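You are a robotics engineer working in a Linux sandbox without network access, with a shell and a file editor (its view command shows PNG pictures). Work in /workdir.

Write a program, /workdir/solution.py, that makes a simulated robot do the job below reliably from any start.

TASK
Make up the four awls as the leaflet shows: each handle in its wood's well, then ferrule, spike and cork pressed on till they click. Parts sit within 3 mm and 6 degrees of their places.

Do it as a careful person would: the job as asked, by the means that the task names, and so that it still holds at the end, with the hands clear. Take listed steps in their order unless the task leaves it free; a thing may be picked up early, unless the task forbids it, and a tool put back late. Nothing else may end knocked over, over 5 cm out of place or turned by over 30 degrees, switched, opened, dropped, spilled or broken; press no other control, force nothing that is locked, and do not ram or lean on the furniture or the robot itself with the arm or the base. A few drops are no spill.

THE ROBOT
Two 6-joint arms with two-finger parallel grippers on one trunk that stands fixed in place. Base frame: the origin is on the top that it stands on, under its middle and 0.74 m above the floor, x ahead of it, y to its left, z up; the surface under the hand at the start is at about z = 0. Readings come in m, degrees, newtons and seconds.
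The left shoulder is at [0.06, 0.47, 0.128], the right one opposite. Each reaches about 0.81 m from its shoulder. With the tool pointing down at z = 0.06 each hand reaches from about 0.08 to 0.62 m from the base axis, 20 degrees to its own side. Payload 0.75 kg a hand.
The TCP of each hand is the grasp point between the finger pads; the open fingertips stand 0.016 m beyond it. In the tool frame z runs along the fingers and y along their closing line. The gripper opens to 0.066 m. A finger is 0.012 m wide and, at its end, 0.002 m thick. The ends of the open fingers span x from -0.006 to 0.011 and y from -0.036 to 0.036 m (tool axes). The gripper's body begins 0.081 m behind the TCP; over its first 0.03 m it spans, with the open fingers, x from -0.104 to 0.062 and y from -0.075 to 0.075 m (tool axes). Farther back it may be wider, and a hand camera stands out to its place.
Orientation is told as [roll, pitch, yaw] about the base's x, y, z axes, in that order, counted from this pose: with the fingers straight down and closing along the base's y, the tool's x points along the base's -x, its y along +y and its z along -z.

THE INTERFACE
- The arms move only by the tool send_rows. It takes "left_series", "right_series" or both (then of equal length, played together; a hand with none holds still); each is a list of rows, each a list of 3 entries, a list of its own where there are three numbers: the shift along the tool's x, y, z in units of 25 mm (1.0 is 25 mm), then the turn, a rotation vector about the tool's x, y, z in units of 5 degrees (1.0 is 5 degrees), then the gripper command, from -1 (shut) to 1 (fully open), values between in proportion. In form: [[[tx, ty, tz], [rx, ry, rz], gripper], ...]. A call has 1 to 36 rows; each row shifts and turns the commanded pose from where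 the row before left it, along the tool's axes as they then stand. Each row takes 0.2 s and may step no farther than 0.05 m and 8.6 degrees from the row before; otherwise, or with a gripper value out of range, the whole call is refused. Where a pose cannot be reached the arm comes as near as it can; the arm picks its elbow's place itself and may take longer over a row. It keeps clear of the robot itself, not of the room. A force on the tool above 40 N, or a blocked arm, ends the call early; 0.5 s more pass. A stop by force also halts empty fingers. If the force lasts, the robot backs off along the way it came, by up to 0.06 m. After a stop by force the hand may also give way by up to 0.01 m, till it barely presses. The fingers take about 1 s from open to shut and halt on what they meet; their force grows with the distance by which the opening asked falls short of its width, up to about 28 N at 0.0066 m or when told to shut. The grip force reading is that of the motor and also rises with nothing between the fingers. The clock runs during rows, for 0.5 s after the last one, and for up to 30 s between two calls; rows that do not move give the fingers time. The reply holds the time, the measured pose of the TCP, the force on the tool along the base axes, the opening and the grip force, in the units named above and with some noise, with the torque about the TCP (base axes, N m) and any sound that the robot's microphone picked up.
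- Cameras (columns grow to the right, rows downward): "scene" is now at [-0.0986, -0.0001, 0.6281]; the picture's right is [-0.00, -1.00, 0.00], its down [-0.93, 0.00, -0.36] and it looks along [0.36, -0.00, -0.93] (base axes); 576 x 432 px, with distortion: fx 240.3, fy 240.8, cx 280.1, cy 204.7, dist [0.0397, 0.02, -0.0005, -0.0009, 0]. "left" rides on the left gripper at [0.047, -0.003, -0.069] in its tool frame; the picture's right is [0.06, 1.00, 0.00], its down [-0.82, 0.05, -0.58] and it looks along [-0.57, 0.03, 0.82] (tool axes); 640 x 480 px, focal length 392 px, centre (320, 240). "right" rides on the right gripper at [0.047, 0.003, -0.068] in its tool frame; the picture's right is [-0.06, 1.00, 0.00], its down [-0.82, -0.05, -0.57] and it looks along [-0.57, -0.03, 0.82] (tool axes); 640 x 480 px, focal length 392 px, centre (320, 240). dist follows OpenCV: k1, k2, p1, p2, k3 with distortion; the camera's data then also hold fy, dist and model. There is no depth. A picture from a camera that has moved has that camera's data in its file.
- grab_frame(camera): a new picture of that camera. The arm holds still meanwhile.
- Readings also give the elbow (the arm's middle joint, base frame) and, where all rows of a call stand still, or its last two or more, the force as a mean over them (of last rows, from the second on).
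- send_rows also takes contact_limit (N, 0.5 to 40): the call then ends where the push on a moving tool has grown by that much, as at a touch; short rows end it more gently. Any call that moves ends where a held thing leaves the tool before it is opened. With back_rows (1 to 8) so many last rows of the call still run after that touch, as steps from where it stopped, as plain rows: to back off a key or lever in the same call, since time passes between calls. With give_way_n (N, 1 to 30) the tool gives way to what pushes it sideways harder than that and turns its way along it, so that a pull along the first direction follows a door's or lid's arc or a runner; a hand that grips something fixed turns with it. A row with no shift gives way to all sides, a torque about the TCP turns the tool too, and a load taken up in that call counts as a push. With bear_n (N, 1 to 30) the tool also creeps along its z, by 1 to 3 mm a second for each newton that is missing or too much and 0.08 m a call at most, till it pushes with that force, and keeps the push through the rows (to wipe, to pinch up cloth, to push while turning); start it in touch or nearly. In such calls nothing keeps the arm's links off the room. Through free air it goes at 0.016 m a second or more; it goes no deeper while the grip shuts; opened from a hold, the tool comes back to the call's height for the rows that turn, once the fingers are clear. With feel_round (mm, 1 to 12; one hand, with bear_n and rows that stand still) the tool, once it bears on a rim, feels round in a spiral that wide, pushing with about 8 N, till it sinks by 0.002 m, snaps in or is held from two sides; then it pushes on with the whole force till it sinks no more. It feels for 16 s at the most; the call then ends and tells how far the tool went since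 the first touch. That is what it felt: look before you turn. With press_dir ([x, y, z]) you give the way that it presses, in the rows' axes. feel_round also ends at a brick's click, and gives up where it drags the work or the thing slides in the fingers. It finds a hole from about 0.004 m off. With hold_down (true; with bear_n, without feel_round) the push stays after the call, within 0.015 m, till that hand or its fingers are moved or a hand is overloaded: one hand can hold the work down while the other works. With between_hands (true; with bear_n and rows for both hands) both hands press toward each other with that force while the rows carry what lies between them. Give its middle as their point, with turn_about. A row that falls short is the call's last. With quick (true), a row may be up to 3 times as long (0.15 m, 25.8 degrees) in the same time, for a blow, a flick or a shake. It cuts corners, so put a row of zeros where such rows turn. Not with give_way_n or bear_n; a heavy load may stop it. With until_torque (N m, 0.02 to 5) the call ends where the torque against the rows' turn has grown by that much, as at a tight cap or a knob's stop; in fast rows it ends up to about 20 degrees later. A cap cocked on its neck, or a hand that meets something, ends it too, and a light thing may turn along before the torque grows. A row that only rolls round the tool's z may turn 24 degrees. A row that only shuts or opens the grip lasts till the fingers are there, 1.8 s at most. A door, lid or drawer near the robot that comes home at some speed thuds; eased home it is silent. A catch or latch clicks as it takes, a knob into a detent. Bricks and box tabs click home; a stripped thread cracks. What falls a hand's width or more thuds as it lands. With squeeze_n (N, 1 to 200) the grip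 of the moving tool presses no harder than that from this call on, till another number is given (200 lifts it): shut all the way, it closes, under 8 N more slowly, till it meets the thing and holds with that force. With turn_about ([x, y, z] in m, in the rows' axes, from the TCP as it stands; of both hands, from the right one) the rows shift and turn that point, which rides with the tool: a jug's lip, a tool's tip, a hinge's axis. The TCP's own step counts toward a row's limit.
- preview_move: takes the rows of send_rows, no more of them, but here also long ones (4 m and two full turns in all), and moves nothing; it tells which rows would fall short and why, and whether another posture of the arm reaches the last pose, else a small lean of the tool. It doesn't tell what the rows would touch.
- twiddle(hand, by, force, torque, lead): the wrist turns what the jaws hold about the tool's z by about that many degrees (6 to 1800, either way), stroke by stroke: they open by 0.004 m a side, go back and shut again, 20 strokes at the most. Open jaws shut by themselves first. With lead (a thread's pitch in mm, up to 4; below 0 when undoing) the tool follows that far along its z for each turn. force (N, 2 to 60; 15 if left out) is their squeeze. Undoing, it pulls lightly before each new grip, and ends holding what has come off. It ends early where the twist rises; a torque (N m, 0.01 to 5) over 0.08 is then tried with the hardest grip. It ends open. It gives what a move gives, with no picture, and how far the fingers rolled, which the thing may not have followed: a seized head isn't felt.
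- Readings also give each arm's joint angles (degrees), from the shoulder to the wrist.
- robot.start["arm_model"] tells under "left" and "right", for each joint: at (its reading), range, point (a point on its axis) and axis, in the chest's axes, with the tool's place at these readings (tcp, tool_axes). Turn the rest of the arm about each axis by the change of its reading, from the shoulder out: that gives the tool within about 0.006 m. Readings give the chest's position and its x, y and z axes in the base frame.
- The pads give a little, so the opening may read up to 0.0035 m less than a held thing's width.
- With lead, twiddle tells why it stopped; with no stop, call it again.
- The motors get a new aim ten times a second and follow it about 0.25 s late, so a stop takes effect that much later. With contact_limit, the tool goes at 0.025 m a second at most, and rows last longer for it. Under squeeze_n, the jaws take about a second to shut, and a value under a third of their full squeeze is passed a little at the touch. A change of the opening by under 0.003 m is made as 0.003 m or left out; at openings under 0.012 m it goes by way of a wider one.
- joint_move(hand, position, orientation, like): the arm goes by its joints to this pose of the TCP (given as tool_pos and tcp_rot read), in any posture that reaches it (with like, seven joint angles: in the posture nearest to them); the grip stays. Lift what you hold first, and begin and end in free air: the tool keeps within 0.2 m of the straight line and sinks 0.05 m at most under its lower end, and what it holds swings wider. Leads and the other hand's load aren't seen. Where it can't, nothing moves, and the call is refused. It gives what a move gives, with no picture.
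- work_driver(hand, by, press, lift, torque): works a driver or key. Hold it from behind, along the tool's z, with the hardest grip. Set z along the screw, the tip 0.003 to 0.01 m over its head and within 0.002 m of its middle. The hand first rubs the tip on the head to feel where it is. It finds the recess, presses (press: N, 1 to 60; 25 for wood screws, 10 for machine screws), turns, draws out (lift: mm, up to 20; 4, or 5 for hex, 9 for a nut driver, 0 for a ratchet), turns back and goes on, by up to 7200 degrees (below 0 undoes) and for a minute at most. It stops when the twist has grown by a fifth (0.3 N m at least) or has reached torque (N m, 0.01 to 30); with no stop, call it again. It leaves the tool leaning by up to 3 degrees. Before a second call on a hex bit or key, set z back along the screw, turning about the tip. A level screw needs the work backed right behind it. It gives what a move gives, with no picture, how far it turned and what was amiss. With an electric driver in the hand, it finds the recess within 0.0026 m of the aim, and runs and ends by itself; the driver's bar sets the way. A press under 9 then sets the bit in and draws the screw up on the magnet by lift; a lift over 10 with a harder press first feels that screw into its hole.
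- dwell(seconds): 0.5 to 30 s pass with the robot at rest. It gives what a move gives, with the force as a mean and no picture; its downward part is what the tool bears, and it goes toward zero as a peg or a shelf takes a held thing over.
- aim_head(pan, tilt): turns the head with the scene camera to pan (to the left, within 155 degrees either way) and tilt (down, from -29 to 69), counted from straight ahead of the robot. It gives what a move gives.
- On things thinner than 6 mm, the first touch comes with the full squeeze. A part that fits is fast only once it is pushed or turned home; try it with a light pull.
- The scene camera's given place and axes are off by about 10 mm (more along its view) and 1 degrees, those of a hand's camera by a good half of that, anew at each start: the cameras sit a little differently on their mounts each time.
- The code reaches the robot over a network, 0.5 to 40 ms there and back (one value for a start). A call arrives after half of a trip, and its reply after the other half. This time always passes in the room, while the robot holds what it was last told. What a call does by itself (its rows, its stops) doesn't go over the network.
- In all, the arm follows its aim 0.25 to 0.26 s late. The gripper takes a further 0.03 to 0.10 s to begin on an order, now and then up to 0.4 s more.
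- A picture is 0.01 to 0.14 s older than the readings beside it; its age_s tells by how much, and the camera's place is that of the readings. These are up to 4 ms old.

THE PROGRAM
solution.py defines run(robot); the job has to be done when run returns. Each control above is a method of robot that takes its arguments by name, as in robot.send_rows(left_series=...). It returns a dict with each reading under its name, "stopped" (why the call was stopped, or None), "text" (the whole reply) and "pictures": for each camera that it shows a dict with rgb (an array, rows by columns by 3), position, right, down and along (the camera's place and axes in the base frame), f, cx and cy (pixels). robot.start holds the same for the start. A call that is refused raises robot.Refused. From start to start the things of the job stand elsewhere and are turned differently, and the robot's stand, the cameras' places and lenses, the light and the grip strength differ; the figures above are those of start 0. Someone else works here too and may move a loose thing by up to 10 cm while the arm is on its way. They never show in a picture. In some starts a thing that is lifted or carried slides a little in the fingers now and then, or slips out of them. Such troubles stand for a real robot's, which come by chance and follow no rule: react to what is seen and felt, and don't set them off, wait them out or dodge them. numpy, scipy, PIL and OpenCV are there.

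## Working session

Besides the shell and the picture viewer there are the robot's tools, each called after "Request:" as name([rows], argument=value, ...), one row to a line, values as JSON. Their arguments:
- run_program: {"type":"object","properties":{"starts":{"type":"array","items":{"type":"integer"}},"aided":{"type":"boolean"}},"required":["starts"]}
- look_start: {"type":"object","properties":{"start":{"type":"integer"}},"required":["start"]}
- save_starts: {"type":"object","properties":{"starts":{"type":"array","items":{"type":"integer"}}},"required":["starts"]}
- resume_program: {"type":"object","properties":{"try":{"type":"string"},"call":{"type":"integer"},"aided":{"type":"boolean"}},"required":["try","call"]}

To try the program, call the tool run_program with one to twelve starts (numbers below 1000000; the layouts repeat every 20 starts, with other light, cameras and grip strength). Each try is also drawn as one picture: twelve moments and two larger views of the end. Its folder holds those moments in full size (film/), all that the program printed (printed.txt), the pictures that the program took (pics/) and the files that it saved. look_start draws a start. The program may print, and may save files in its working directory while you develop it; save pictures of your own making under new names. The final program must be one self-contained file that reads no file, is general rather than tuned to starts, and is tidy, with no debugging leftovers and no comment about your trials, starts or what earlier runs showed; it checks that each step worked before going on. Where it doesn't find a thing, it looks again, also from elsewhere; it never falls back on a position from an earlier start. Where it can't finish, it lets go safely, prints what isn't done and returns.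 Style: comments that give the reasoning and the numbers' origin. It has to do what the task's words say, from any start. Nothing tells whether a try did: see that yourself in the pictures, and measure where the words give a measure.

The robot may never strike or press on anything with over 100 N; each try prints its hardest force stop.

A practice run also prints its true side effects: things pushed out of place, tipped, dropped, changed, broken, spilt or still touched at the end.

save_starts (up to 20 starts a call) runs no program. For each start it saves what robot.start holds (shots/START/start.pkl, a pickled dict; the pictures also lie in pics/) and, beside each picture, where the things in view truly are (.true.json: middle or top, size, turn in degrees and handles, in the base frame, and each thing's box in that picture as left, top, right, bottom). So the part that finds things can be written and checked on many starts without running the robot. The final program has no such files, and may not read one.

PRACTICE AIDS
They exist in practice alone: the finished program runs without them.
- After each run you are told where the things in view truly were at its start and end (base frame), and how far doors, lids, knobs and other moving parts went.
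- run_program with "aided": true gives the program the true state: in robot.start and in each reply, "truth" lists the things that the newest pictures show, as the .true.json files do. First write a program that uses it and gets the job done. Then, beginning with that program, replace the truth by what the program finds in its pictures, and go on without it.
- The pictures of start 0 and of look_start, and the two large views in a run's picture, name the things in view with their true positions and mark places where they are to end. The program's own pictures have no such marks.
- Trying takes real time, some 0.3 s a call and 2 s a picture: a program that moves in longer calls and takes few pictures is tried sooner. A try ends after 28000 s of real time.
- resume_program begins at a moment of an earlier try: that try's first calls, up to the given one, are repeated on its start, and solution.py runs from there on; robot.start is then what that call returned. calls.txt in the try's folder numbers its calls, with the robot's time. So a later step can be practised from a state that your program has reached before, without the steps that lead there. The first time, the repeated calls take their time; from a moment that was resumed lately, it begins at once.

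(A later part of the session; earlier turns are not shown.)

Request:
resume_program(try="023_start6", call=76, aided=true)

```text
start 6: the program ran to its end; ended at 184 s after 6 calls; force stops 1, the hardest at 40 N; side effects: none; picture: runs/024_start6/film.png
truly, at the start (base frame, m): blackwood handle middle [0.443, 0.298, 0.04], turned 68.0 degrees; boxwood handle middle [0.36, -0.116, 0.04], turned 103.0 degrees; padauk handle middle [0.085, 0.029, 0.04], turned 83.0 degrees; purpleheart handle middle [0.164, 0.342, 0.04], turned 113.0 degrees; brass ferrule middle [0.182, 0.234, 0.007], turned 158.0 degrees; steel spike middle [0.211, -0.251, 0.052], turned 69.0 degrees; cork guard middle [0.31, 0.034, 0.008], turned 71.0 degrees; brass ferrule middle [0.118, 0.193, 0.007], turned -156.0 degrees; steel spike middle [0.197, -0.288, 0.052], turned 69.0 degrees; cork guard middle [0.174, -0.091, 0.008], turned -62.0 degrees; brass ferrule middle [0.181, 0.167, 0.007], turned 115.0 degrees; steel spike middle [0.183, -0.326, 0.052], turned 69.0 degrees; cork guard middle [0.141, -0.136, 0.008], turned -108.0 degrees; brass ferrule middle [0.351, 0.117, 0.007], turned 46.0 degrees; steel spike middle [0.169, -0.363, 0.052], turned 69.0 degrees; cork guard middle [0.349, -0.174, 0.008], turned -73.0 degrees
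truly, at the end (base frame, m): blackwood handle middle [0.443, 0.298, 0.04], turned 68.0 degrees; purpleheart handle middle [0.164, 0.342, 0.04], turned 113.0 degrees; brass ferrule middle [0.182, 0.234, 0.007], turned 158.0 degrees; cork guard middle [0.31, 0.034, 0.008], turned 71.0 degrees; brass ferrule middle [0.351, 0.117, 0.007], turned 46.0 degrees; leaflet middle [0.509, -0.021, 0.133], turned -92.0 degrees; mill body middle [0.25, 0.855, 0.046], turned -90.0 degrees
t: 179.1
left_tool_pos: [0.2602, 0.4705, 0.269]
left_tcp_rot: [0.0, 0.0, -0.1]
left_force: [-0.3, 0.2, -0.4]
left_wrist_torque: [-0.04, -0.13, -0.04]
left_opening: 0.066
left_finger_force: 0.0
left_joint angles: [-0.2, -29.4, 0.0, 109.8, 0.0, 99.7, -0.4]
left_elbow: [-0.0361, 0.4699, 0.4192]
right_tool_pos: [0.5442, -0.3711, 0.2185]
right_tcp_rot: [0.8, 1.4, 11.4]
right_force: [1.8, 0.6, 5.8]
right_wrist_torque: [0.11, -0.9, -0.11]
right_opening: 0.066
right_finger_force: 0.0
right_joint angles: [11.2, 31.0, 0.0, 46.7, 0.8, 103.7, 0.0]
right_elbow: [0.2619, -0.4301, 0.3542]
right joints allow a turn about the tool's z of: [170.0, -170.0]
chest position: [0.0001, 0.0001, 0.1279]
chest axes: [[1.0, 0.0001, 0.0001], [-0.0001, 1.0, 0.0], [-0.0001, 0.0, 1.0]]
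head pan, tilt: [-0.1, 60.0]
stops so far: 1, the hardest at 40 N
stopped in row 15 (right hand): the force on the tool passed its limit at 40 N (the readings are from after the stop); the commanded pose is now the measured one
```

```bash
cd /workdir && ls && wc -l src/*.py && cat src/a_geom.py src/b_chain.py
```

```text
allT.pkl
an.py
calfits.pkl
dev.py
devhook.py
e1.py
e2.py
e3.py
e4.py
fing.pkl
heard.py
map.py
montage.py
old
pics
rackfit.pkl
racks.pkl
runs
sheet.py
shots
solution.py
src
start0
t_colour.py
t_det.py
t_label.py
top0.py
v
vis0.py
   99 src/a_geom.py
   41 src/b_chain.py
  398 src/c_vision.py
  225 src/d_arm.py
  125 src/e_room.py
  261 src/f_find.py
  232 src/g_bench.py
  146 src/h_plan.py
 1527 total
from collections import Counter, namedtuple
from itertools import permutations

import cv2
import numpy as np
from scipy.ndimage import gaussian_filter1d
from scipy.spatial import ConvexHull
from scipy.spatial.transform import Rotation

MM = 1e-3
DEG = np.pi / 180
UP = np.array([0.0, 0.0, 1.0])
Y, Z = 1, 2


class Setback(Exception):
    """A step did not go as meant; the caller looks again and tries anew."""


# ---------------------------------------------------------------- poses (4 x 4 matrices, or stacks of them)

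def length(v):
    return np.linalg.norm(v, axis=-1)


def unit(v):
    return v / (length(v)[..., None] + 1e-12)


def turn(rotvec):
    return Rotation.from_rotvec(rotvec).as_matrix()


def about(axis, angle):
    """Turns about the y or z axis."""
    R = np.zeros(np.shape(angle) + (3, 3))
    i, j = (axis + 1) % 3, (axis + 2) % 3
    R[..., axis, axis] = 1
    R[..., i, i] = R[..., j, j] = np.cos(angle)
    R[..., j, i], R[..., i, j] = np.sin(angle), -np.sin(angle)
    return R


def pose(p=(0, 0, 0), R=np.eye(3)):
    T = np.zeros(np.broadcast_shapes(np.shape(p)[:-1], R.shape[:-2]) + (4, 4))
    T[..., :3, :3], T[..., :3, 3], T[..., 3, 3] = R, p, 1
    return T


def inverse(T):
    back = np.swapaxes(T[..., :3, :3], -1, -2)
    return pose(-(back @ T[..., :3, 3:])[..., 0], back)


def apply(T, points):
    moved = np.asarray(points, float) @ np.swapaxes(T[..., :3, :3], -1, -2)
    return moved + (T[..., None, :3, 3] if T.ndim > 2 and np.ndim(points) > 1 else T[..., :3, 3])


def shifted(T, d):
    return pose(T[..., :3, 3] + d, T[..., :3, :3])


def nudged(T, twist):
    """T shifted by twist[:3] and turned about its own origin by twist[3:]."""
    return pose(T[:3, 3] + twist[:3], turn(twist[3:]) @ T[:3, :3])


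def twist_to(A, B):
    """The twist with nudged(A, twist) == B."""
    return np.r_[B[:3, 3] - A[:3, 3], Rotation.from_matrix(B[:3, :3] @ A[:3, :3].T).as_rotvec()]


def angle_between(a, b):
    return np.arctan2(length(np.cross(a, b)), np.sum(a * b, -1))


def rotation_onto(a, b):
    """The least turn that takes the direction a to b."""
    return turn(unit(np.cross(a, b)) * angle_between(a, b))


def nearest_rotation(M):
    u, _, vt = np.linalg.svd(M)
    return u @ vt


def heading(azimuth):
    return about(Z, azimuth)[..., 0]


def azimuth_of(v):
    return np.arctan2(v[..., 1], v[..., 0])


def attitude(azimuth, lean):
    """Tool axes with a level closing line. The camera looks toward the azimuth; a positive lean
    swings the fingers that way too, so that the camera hangs under the hand."""
    return about(Z, azimuth) @ about(Y, np.pi - np.asarray(lean))


# ---------------------------------------------------------------- kinematics

class Chain:
    """One arm, with the lengths of the robot's own model. Its angles are: the bearing of the arm,
    the upper arm's tilt from upright, the elbow's bend, and the wrist's roll, pitch and roll."""

    def __init__(self, model, chest):
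        shoulder, elbow, wrist, tcp = np.array([*np.array(model["point"])[[1, 3, 5]], model["tcp"]]) + chest
        self.shoulder = shoulder
        self.upper, self.fore, self.hand = length(elbow - shoulder), length(wrist - elbow), length(tcp - wrist)

    def frames(self, q):
        """The frames that follow each joint, and the places of the elbow and the wrist."""
        frames = [about(Z, q[..., 0])]
        for k, axis in enumerate((Y, Y, Z, Y, Z), 1):
            frames.append(frames[-1] @ about(axis, q[..., k]))
        elbow = self.shoulder + self.upper * frames[1][..., 2]
        return frames, elbow, elbow + self.fore * frames[2][..., 2]

    def forward(self, q):
        frames, _, wrist = self.frames(q)
        return pose(wrist + self.hand * frames[5][..., 2], frames[5])

    def jacobian(self, q, point):
        """The shift of a point that rides with the tool, and the tool's turn, per joint angle."""
        frames, elbow, wrist = self.frames(q)
        axes = np.array([frame[:, axis] for frame, axis in zip(frames, (Z, Y, Y, Z, Y, Z))])
        places = np.array([self.shoulder, self.shoulder, elbow, wrist, wrist, wrist])
        return np.vstack([np.cross(axes, point - places).T, axes.T])

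    def solve(self, T):
        """The angles for a tool pose, elbow up and wrist pitched down. Out of reach, the elbow is straight."""
        to_wrist = T[..., :3, 3] - self.hand * T[..., :3, 2] - self.shoulder
        bend = np.arccos(np.clip((length(to_wrist) ** 2 - self.upper ** 2 - self.fore ** 2) / (2 * self.upper * self.fore), -1, 1))
        tilt = angle_between(to_wrist, UP) - np.arctan2(self.fore * np.sin(bend), self.upper + self.fore * np.cos(bend))
        bearing = azimuth_of(to_wrist)
        R = np.swapaxes(about(Z, bearing) @ about(Y, tilt + bend), -1, -2) @ T[..., :3, :3]
        return np.stack([bearing, tilt, bend, azimuth_of(R[..., 2]), np.arccos(np.clip(R[..., 2, 2], -1, 1)),
                         np.arctan2(R[..., 2, 1], -R[..., 2, 0])], -1)
```

```bash
cd /workdir && cat src/c_vision.py
```

```text
# ---------------------------------------------------------------- shapes

def segment(a, b, count, lo=0.05, hi=0.95):
    """Points along a line, and its direction at each."""
    a, b = np.array(a, float), np.array(b, float)
    return a + np.linspace(lo, hi, count)[:, None] * (b - a), np.tile(unit(b - a), (count, 1))


def circle(centre, radius, count):
    a = (np.arange(count) + 0.5) * 2 * np.pi / count
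    return centre + radius * np.c_[np.cos(a), np.sin(a), 0 * a], np.c_[-np.sin(a), np.cos(a), 0 * a]


class Convex:
    """A convex solid that can hide things and be run into."""

    def __init__(self, corners):
        self.corners = np.asarray(corners, float)
        self.planes = np.unique(ConvexHull(corners).equations.round(7), axis=0)

    def distance(self, points):
        """Exact before a face, too small off an edge, and so on the safe side."""
        return np.max([points @ plane[:3] + plane[3] for plane in self.planes], axis=0)

    def hides(self, eye, points):
        start = self.planes[:, :3] @ eye + self.planes[:, 3]
        rate = (points - eye) @ self.planes[:, :3].T
        t = -start / np.where(np.abs(rate) < 1e-12, 1e-12, rate)
        enter = np.where(rate < 0, t, 0).max(1)
        return np.maximum(enter, 0) < np.minimum(np.where(rate >= 0, t, 1).min(1), 0.995)


class Turned:
    """A part that is round about its z. The profile lists (radius, z) in mm from the middle of
    the foot outward, up and back in; a third entry marks a sharp edge that shows as a line."""

    def __init__(self, profile):
        self.profile = np.array([p[:2] for p in profile]) * MM
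        self.sharp = [i for i, p in enumerate(profile) if len(p) > 2]
        self.radius, self.height = self.profile.max(0)
        step = np.roll(self.profile, -1, 0) - self.profile
        self.normals = unit(np.c_[step[:, 1], -step[:, 0]])
        self.spacing = 0.9 * MM if self.radius < 10 * MM else 1.3 * MM
        at, normal = [], []
        for i, length in enumerate(np.linalg.norm(step, axis=1)):
            if self.normals[i, 0] > 0.05:
                count = max(1, round(length / self.spacing))
                at += [self.profile[i] + step[i] * (k + 0.5) / count for k in range(count)]
                normal += [self.normals[i]] * count
        self.flank, self.flank_normals = np.array(at), np.array(normal)
        rings = np.array([circle([0, 0, z], r, 14)[0] for r, z in self.profile])
        self.pieces = [np.vstack(rings[i:i + 2]) for i in np.flatnonzero(self.normals[:, 0] > 0.05)]
        # The section as a picture, 0.1 mm a cell, for testing lines of sight.
        self.section = np.zeros((int(self.height * 1e4) + 4, int(self.radius * 1e4) + 4), np.uint8)
        cv2.fillPoly(self.section, [np.round(self.profile * 1e4 + [0, 1]).astype(np.int32)], 1)
        self.section = cv2.erode(self.section, np.ones((3, 3), np.uint8))

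    def outline(self, eye):
        """Edge points as seen from the eye: places, normals of their planes of sight (outward),
        and the colour step expected across them (none: anything may lie behind)."""
        reach, bearing = np.hypot(eye[0], eye[1]), np.arctan2(eye[1], eye[0])
        (r, z), (nr, nz) = self.flank.T, self.flank_normals.T
        cos = (r - nz * (eye[2] - z) / nr) / reach
        points, normals = [], []
        for side in (1, -1):
            a = bearing + side * np.arccos(np.clip(cos, -1, 1))
            points.append(np.c_[r * np.cos(a), r * np.sin(a), z][np.abs(cos) < 1])
            normals.append(np.c_[nr * np.cos(a), nr * np.sin(a), nz][np.abs(cos) < 1])
        for i, (r, z) in enumerate(self.profile):
            if r < 0.5 * MM:
                continue
            ring, along = circle([0, 0, z], r, max(12, int(2 * np.pi * r / self.spacing)))
            faces = [np.c_[ring[:, :2] / r * n[0], np.full(len(ring), n[1])] for n in self.normals[[i - 1, i]]]
            seen = [((eye - ring) * n).sum(1) > 0 for n in faces]
            keep = seen[0] | seen[1] if i in self.sharp else seen[0] ^ seen[1]
            normal = unit(np.cross(ring - eye, along))
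            normal *= np.sign((normal * (faces[0] + faces[1])).sum(1))[:, None]
            points.append(ring[keep])
            normals.append(normal[keep])
        points, normals = np.vstack(points), np.vstack(normals)
        keep = ~self.hides(eye, points + 0.15 * MM * normals)
        return points[keep], normals[keep], np.zeros((keep.sum(), 3))

    def hides(self, eye, points):
        ray = points - eye
        flat = (ray[:, :2] ** 2).sum(1) + 1e-12
        nearest = -(ray[:, :2] @ eye[:2]) / flat
        half = np.sqrt(np.maximum(self.radius ** 2 - eye[:2] @ eye[:2] + nearest ** 2 * flat, 0) / flat)
        ends = np.sort((np.array([0, self.height]) - eye[2]) / (ray[:, 2:] + 1e-12), axis=1)
        lo = np.maximum(np.maximum(nearest - half, ends[:, 0]), 0)
        hi = np.minimum(np.minimum(nearest + half, ends[:, 1]), 0.996)
        near = np.flatnonzero(hi > lo)
        t = lo[near, None] + (hi - lo)[near, None] * np.linspace(0, 1, 40)
        x = eye + t[..., None] * ray[near, None]
        row = np.clip(np.round(x[..., 2] * 1e4 + 1).astype(int), 0, self.section.shape[0] - 1)
        col = np.clip(np.round(np.hypot(x[..., 0], x[..., 1]) * 1e4).astype(int), 0, self.section.shape[1] - 1)
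        hidden = np.zeros(len(points), bool)
        hidden[near] = self.section[row, col].any(1)
        return hidden


class Edged:
    """A body with fixed edges. Each runs so that, seen from outside, the colour step given with
    it (red, green, blue) is met on crossing it from left to right."""

    def __init__(self, edges, solids):
        self.points, self.along = (np.vstack([e[0][k] for e in edges]) for k in (0, 1))
        self.steps = np.vstack([np.tile(unit(np.array(e[1], float)), (len(e[0][0]), 1)) for e in edges])
        self.solids, self.pieces = solids, [solid.corners for solid in solids]

    def outline(self, eye):
        return self.points, unit(np.cross(self.points - eye, self.along)), self.steps

    def hides(self, eye, points):
        return np.any([solid.hides(eye, points) for solid in self.solids], axis=0)


def box_corners(lo, hi):
    return np.array([[x, y, z] for x in (lo[0], hi[0]) for y in (lo[1], hi[1]) for z in (lo[2], hi[2])])


def rectangle(lo, hi, z, spacing):
    corners = [(lo[0], lo[1], z), (hi[0], lo[1], z), (hi[0], hi[1], z), (lo[0], hi[1], z)]
    return [segment(a, b, max(3, int(np.linalg.norm(np.subtract(a, b)) / spacing)), 0.08, 0.92)
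            for a, b in zip(corners, corners[1:] + corners[:1])]


# The rack, measured in pictures. Its origin is on its top, in the middle of the row of wells; x
# points away from the labels.
RACK_HEIGHT = 0.034
RACK_LO, RACK_HI = np.array([-0.046, -0.1446]), np.array([0.0295, 0.1446])
WELLS = np.array([[0, y, 0] for y in (0.096, 0.032, -0.032, -0.096)])
LABEL_AT, LABEL_HALF = np.array([-0.034, 0]), np.array([0.00653, 0.02903])


def rack_shape():
    edges = [(side, (-1, -0.3, 0)) for side in rectangle(RACK_LO, RACK_HI, 0, 0.005)[:3]]
    for well in WELLS:
        middle = well[:2] + LABEL_AT
        edges += [(side, (0, -0.3, -1)) for side in rectangle(middle - LABEL_HALF, middle + LABEL_HALF, 0.0002, 0.003)]
        edges.append((circle(well, 0.01875, 32), (1, 1, 0.5)))
    return Edged(edges, [Convex(box_corners([*RACK_LO, -RACK_HEIGHT], [*RACK_HI, -0.0005]))])


def finger_shape(opening):
    """Both fingers in the tool's frame. The corners (mm, y from the pad) were triangulated in the
    hand cameras' pictures: the fingers meet at their tips and spread behind them."""
    near, far, outer = (9.0, 0.04, 16.1), (-0.9, -0.11, 15.8), (9.0, 1.57, 16.1)
    far_back, outer_back = (-18.1, 4.74, -31.0), (15.8, 16.5, -18.0)
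    tip = [near, far, outer, (-0.9, 1.6, 15.8), (-25, 6.7, -50), (-25, 28, -50), (22.2, 6.7, -50), (22.2, 30.5, -50)]
    root = box_corners((-27, 8, -81), (24, 45, -42))
    edges, solids = [], []
    for side in (1, -1):
        def place(p):
            return ((np.array(p) + [-1.0, 0, 0.4]) * MM + [0, opening / 2, 0]) * [1, side, 1]
        for a, b, count, lo, hi in ((near, far, 10, 0.1, 0.9), (far, far_back, 30, 0.03, 1), (outer_back, outer, 30, 0, 0.97)):
            points, along = segment(place(a), place(b), count, lo, hi)
            edges.append(((points, along * side), (1, 1, 1)))
        solids += [Convex(place(tip)), Convex(place(root))]
    return Edged(edges, solids)


RACK = rack_shape()

# The loose block that the spikes stand in, and the leaflet's folded card, measured like the rack.
# The block's origin is under its middle; the leaflet's is in the middle of its front foot.
BLOCK_HALF, BLOCK_HEIGHT = np.array([0.025, 0.08]), 0.028
BLOCK_HOLES = np.array([[0, y, 0.006] for y in (0.06, 0.02, -0.02, -0.06)])
BLOCK = Edged([(side, (-1, -0.3, 0)) for side in rectangle(-BLOCK_HALF, BLOCK_HALF, BLOCK_HEIGHT, 0.003)],
              [Convex(box_corners([*-BLOCK_HALF, 0], [*BLOCK_HALF, BLOCK_HEIGHT - 0.0005]))])
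LEAFLET = Edged([(segment(a, b, count), (-1, 0, 0)) for a, b, count in (((0.02, 0.2, 0.062), (0, 0.2, 0.007), 20),
                                                                        ((0, 0.2, 0.007), (0, -0.2, 0.007), 50),
                                                                        ((0, -0.2, 0.007), (0.02, -0.2, 0.062), 20))],
                [Convex([(x, y, z) for x, z in ((-0.006, 0), (0.0965, 0.28), (0.2, 0)) for y in (-0.22, 0.22)])])

# The parts' profiles were fitted to their outlines in close pictures.
HANDLE = Turned([(0, 0), (12.5, 0), (15.7, 1.6), (16.9, 6), (17, 20), (17, 29), (16.4, 34), (12.8, 44), (10, 53),
                 (10.2, 57), (11.4, 62), (11.1, 64), (10.6, 66), (6.25, 66), (6.25, 79), (5.5, 80), (3.5, 80),
                 (2.65, 79, "sharp"), (2.65, 56), (0, 56)])
FERRULE = Turned([(7.1, 0), (8.05, 0), (8.42, 0.3), (8.42, 13.7), (8.05, 14), (7.1, 14), (6.7, 13.5), (6.6, 0.5)])
SPIKE = Turned([(0, 0), (2, 0), (2.5, 0.5), (2.5, 66), (1.9, 78), (0.4, 92), (0, 92)])
CORK = Turned([(0, 15), (2.7, 15), (2.7, 1.2), (3.8, 0, "sharp"), (8.1, 0, "sharp"), (8.7, 1.2), (7.5, 22.7), (6.7, 24), (0, 24)])


# ---------------------------------------------------------------- pictures and fitting

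class Body:
    """A shape at a pose. With a parent, the pose is in the parent's frame and rides along."""

    def __init__(self, shape, T, parent=None):
        self.shape, self.T, self.parent = shape, T, parent

    @property
    def world(self):
        return self.T if self.parent is None else self.parent.world @ self.T

    @world.setter
    def world(self, T):
        self.T = T if self.parent is None else inverse(self.parent.world) @ T

    def rides_on(self, other):
        return self is other or (self.parent is not None and self.parent.rides_on(other))

    def hides(self, eye, points):
        back = inverse(self.world)
        return self.shape.hides(apply(back, eye), apply(back, points))


def camera_pose(shot):
    return pose(shot["position"], nearest_rotation(np.transpose([shot["right"], shot["down"], shot["along"]])))


class Picture:
    """A picture, freed of lens distortion, and the body that is its camera."""

    def __init__(self, shot, camera):
        self.camera, self.f = camera, shot["f"]
        self.centre = np.array([shot["cx"], shot["cy"]]) - 0.5  # pixel middles have whole numbers
        rgb = np.ascontiguousarray(shot["rgb"])
        if "dist" in shot:
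            lens, plain = (np.array([[self.f, 0, self.centre[0]], [0, fy, self.centre[1]], [0, 0, 1]])
                           for fy in (shot["fy"], self.f))
            rgb = cv2.undistort(rgb, lens, np.asarray(shot["dist"], float), None, plain)
        self.rgb = rgb.astype(np.float32)
        self.size = np.array(rgb.shape[1::-1])

    @property
    def eye(self):
        return self.camera.world[:3, 3]

    def project(self, points):
        """Pixels and depths of points in the world."""
        x = apply(inverse(self.camera.world), points)
        return x[..., :2] / np.maximum(x[..., 2:], 1e-3) * self.f + self.centre, x[..., 2]

    def rays(self, pixels):
        xy = (np.asarray(pixels, float) - self.centre) / self.f
        return np.concatenate([xy, np.ones_like(xy[..., :1])], -1) @ self.camera.world[:3, :3].T

    def on_level(self, pixels, z):
        rays = self.rays(pixels)
        return self.eye + rays * (z - self.eye[2]) / rays[..., 2:]

    def inside(self, pixels, border=4):
        return ((pixels > border) & (pixels < self.size - 1 - border)).all(-1)

    def sample(self, pixels, image=None):
        pixels = pixels.astype(np.float32)
        return cv2.remap(self.rgb if image is None else image, pixels[..., 0], pixels[..., 1],
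                         cv2.INTER_LINEAR, borderMode=cv2.BORDER_REPLICATE)

    def silhouette(self, shape, T, corner, size):
        """A mask of the shape at this pose, in a window of the picture."""
        mask = np.zeros(size[::-1], np.uint8)
        for piece in shape.pieces:
            pixels = np.round((self.project(apply(T, piece))[0] - corner) * 16).astype(np.int32)
            cv2.fillConvexPoly(mask, cv2.convexHull(pixels), 1, shift=4)
        return mask

    def outline(self, body, blockers):
        """The body's edge points in view: world places, pixels, normals in the picture, the pixels
        that each moves along its normal for a shift in the world, and the colour steps."""
        T = body.world
        points, normals, steps = body.shape.outline(apply(inverse(T), self.eye))
        points, normals = apply(T, points), normals @ T[:3, :3].T
        pixels, depth = self.project(points)
        keep = self.inside(pixels) & (depth > 0.02)
        for other in blockers:
            if other is not body and keep.any():
                # An edge within 2 pixels of something nearer is as good as hidden.
                aside = normals[keep] * (2 * depth[keep, None] / self.f)
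                keep[keep] = ~(other.hides(self.eye, points[keep] + aside) | other.hides(self.eye, points[keep] - aside))
        flat = (normals @ self.camera.world[:3, :3])[:, :2]
        gain = normals * (self.f / (np.maximum(depth, 1e-3) * (np.linalg.norm(flat, axis=1) + 1e-9)))[:, None]
        return points[keep], pixels[keep], unit(flat)[keep], gain[keep], steps[keep]

    def edges(self, pixels, normals, steps, reach):
        """How far along each normal the edge lies, and its contrast against the local brightness."""
        s = np.arange(-2 * round(reach) - 5, 2 * round(reach) + 6) / 2
        line = pixels[:, None] + s[:, None] * normals[:, None]
        along = np.c_[-normals[:, 1], normals[:, 0]][:, None]
        cut = sum(self.sample(line + k * along) for k in (-1, 0, 1)) / 3
        slope = 2 * gaussian_filter1d(cut, 1.4, axis=1, order=1)
        known = steps.any(1)[:, None]
        rise = np.where(known, np.einsum("nkc,nc->nk", slope, steps), np.linalg.norm(slope, axis=2))
        contrast = rise / (gaussian_filter1d(cut.mean(2), 4, axis=1) + 20)
        peak = (rise[:, 4:-4] >= rise[:, 3:-5]) & (rise[:, 4:-4] > rise[:, 5:-3])
        # Beyond a clear contrast, nearness counts for more than strength.
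        merit = np.where(peak, np.tanh(contrast[:, 4:-4] / 0.12), 0) * np.exp(-0.5 * (s[4:-4] / (0.8 * reach)) ** 2)
        k, i = merit.argmax(1) + 4, np.arange(len(pixels))
        a, b, c = rise[i, k - 1], rise[i, k], rise[i, k + 1]
        offset = s[k] + 0.5 * np.clip(0.5 * (a - c) / np.minimum(a - 2 * b + c, -1e-6), -1, 1)
        return offset, np.where(merit.max(1) > 0, contrast[i, k], 0)

    def gradients(self, blur):
        smooth = np.log(cv2.GaussianBlur(self.rgb, (0, 0), blur) + 20)
        return np.stack([cv2.Sobel(smooth, cv2.CV_32F, *d) / 8 for d in ((1, 0), (0, 1))], 2) * blur

    def search(self, body, blockers, reach, variants=(None,), blur=1.5):
        """Slides the body's outline over the picture, for each of some poses of it. Returns the
        best score (0 to 1) and the world pose that goes with it."""
        field, kept, best = self.gradients(blur), body.T, (-1.0, body.world)
        stride = max(1, int(blur))
        grid = np.arange(-(int(reach) // stride), int(reach) // stride + 1) * stride
        shifts = np.stack(np.meshgrid(grid, grid), -1).reshape(-1, 2)
        for variant in variants:
            if variant is not None:
                body.world = variant
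            points, pixels, normals, _, steps = self.outline(body, blockers)
            if len(points) >= 12:
                pick = np.linspace(0, len(points) - 1, min(len(points), 120)).astype(int)
                at = np.clip(np.round(pixels[pick]).astype(int) + shifts[:, None], 0, self.size - 1)
                slope = field[at[..., 1], at[..., 0]]
                nx, ny = normals[pick].T[:, :, None].astype(np.float32)
                across = slope[..., 0, :] * nx + slope[..., 1, :] * ny
                if steps.any():
                    rise = (across * steps[pick].astype(np.float32)).sum(2)
                else:
                    lengthwise = slope[..., 1, :] * nx - slope[..., 0, :] * ny
                    rise = np.linalg.norm(across, axis=2) - np.linalg.norm(lengthwise, axis=2)
                score = np.tanh(rise / 0.08).mean(1) * (1 - 0.15 * (shifts ** 2).sum(1) / (reach ** 2 + 1))
                if score.max() > best[0]:
                    middle, depth = self.project(points.mean(0))
                    moved = (self.rays(middle + shifts[score.argmax()]) - self.rays(middle)) * depth
                    best = score.max(), shifted(body.world, moved)
            body.T = kept
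        return best


def carry(offset):
    """Turns a twist about one point into the same motion about a point that lies offset from it."""
    A = np.eye(6)
    A[:3, 3:] = np.cross(np.eye(3), offset).T
    return A


def spread(shift, tilt, axes=np.eye(3), pivot=np.zeros(3)):
    """Inverse covariance of a body's twist, from standard deviations (mm, degrees) along these axes
    that hold for a pivot, given as an offset from the body's origin."""
    info = np.zeros((6, 6))
    info[:3, :3] = axes @ np.diag(1 / (np.broadcast_to(shift, 3) * MM) ** 2) @ axes.T
    info[3:, 3:] = axes @ np.diag(1 / (np.broadcast_to(tilt, 3) * DEG) ** 2) @ axes.T
    return carry(pivot).T @ info @ carry(pivot)


# Of an outline's points: the share and the number that lie on an edge, and how exactly (0 to 1).
Quality = namedtuple("Quality", "share count closeness")


def fit(views, free, blockers, reaches=(6, 4, 3, 2, 2)):
    """Moves bodies until their outlines lie on the edges in the pictures.

    views: (picture, body) pairs. free: (body, expected world pose, inverse covariance) for each
    body that may move, hands included. Returns the quality of each view, and the covariance of all the twists."""
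    bodies = [body for body, _, _ in free]
    expected = [T if body.parent is None else inverse(body.parent.world) @ T for body, T, _ in free]
    size = 6 * len(free)
    swell = np.zeros(len(views))  # blur and gloss make an outline look a little fat or thin
    for reach in reaches:
        prior = np.diag(np.r_[np.zeros(size), np.full(len(views), 1 / 0.2 ** 2)])
        pull = np.r_[np.zeros(size), -swell]
        for k, (body, _, info) in enumerate(free):
            prior[6 * k:6 * k + 6, 6 * k:6 * k + 6] = info
            goal = expected[k] if body.parent is None else body.parent.world @ expected[k]
            pull[6 * k:6 * k + 6] = twist_to(body.world, goal)
        rows, misses, weights, quality = [np.zeros((0, len(pull)))], [[]], [[]], []
        for v, (picture, body) in enumerate(views):
            points, pixels, normals, gain, steps = picture.outline(body, blockers)
            if len(points) < 6:
                quality.append(Quality(0.0, 0, 0.0))
                continue
            miss, contrast = picture.edges(pixels + swell[v] * normals, normals, steps, reach)
            J = np.zeros((len(points), len(pull)))
            J[:, size + v] = 1
            for k, mover in enumerate(bodies):
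                sign = int(body.rides_on(mover)) - int(picture.camera.rides_on(mover))
                if sign:
                    J[:, 6 * k:6 * k + 6] = sign * np.c_[gain, np.cross(points - mover.world[:3, 3], gain)]
            found = (contrast > 0.025) & (np.abs(miss) < 1.0)
            quality.append(Quality(found.mean(), found.sum(), (found * np.exp(-(miss / 0.7) ** 2)).mean()))
            rows.append(J)
            misses.append(miss)
            # Neighbouring points err alike, so a view counts as some 50 of 0.35 pixel at most.
            weights.append(np.clip((contrast - 0.015) / 0.05, 0, 1) * min(1, 50 / len(points)) / 0.35 ** 2)
        J, miss, weight = np.vstack(rows), np.concatenate(misses), np.concatenate(weights)
        step = np.zeros(len(pull))
        for width in reach * np.array([1.0, 0.6, 0.4, 0.25, 0.25]):
            w = weight / (1 + ((miss - J @ step) / width) ** 2) ** 2
            normal = prior + J.T @ (J * w[:, None])
            step = np.linalg.solve(normal, prior @ pull + J.T @ (w * miss))
        moved = [nudged(body.world, step[6 * k:6 * k + 6]) for k, body in enumerate(bodies)]
        moved = [T if body.parent is None else inverse(body.parent.world) @ T for body, T in zip(bodies, moved)]
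        for body, T in zip(bodies, moved):
            body.T = T
        swell += step[size:]
    return quality, np.linalg.inv(normal)[:size, :size]
```

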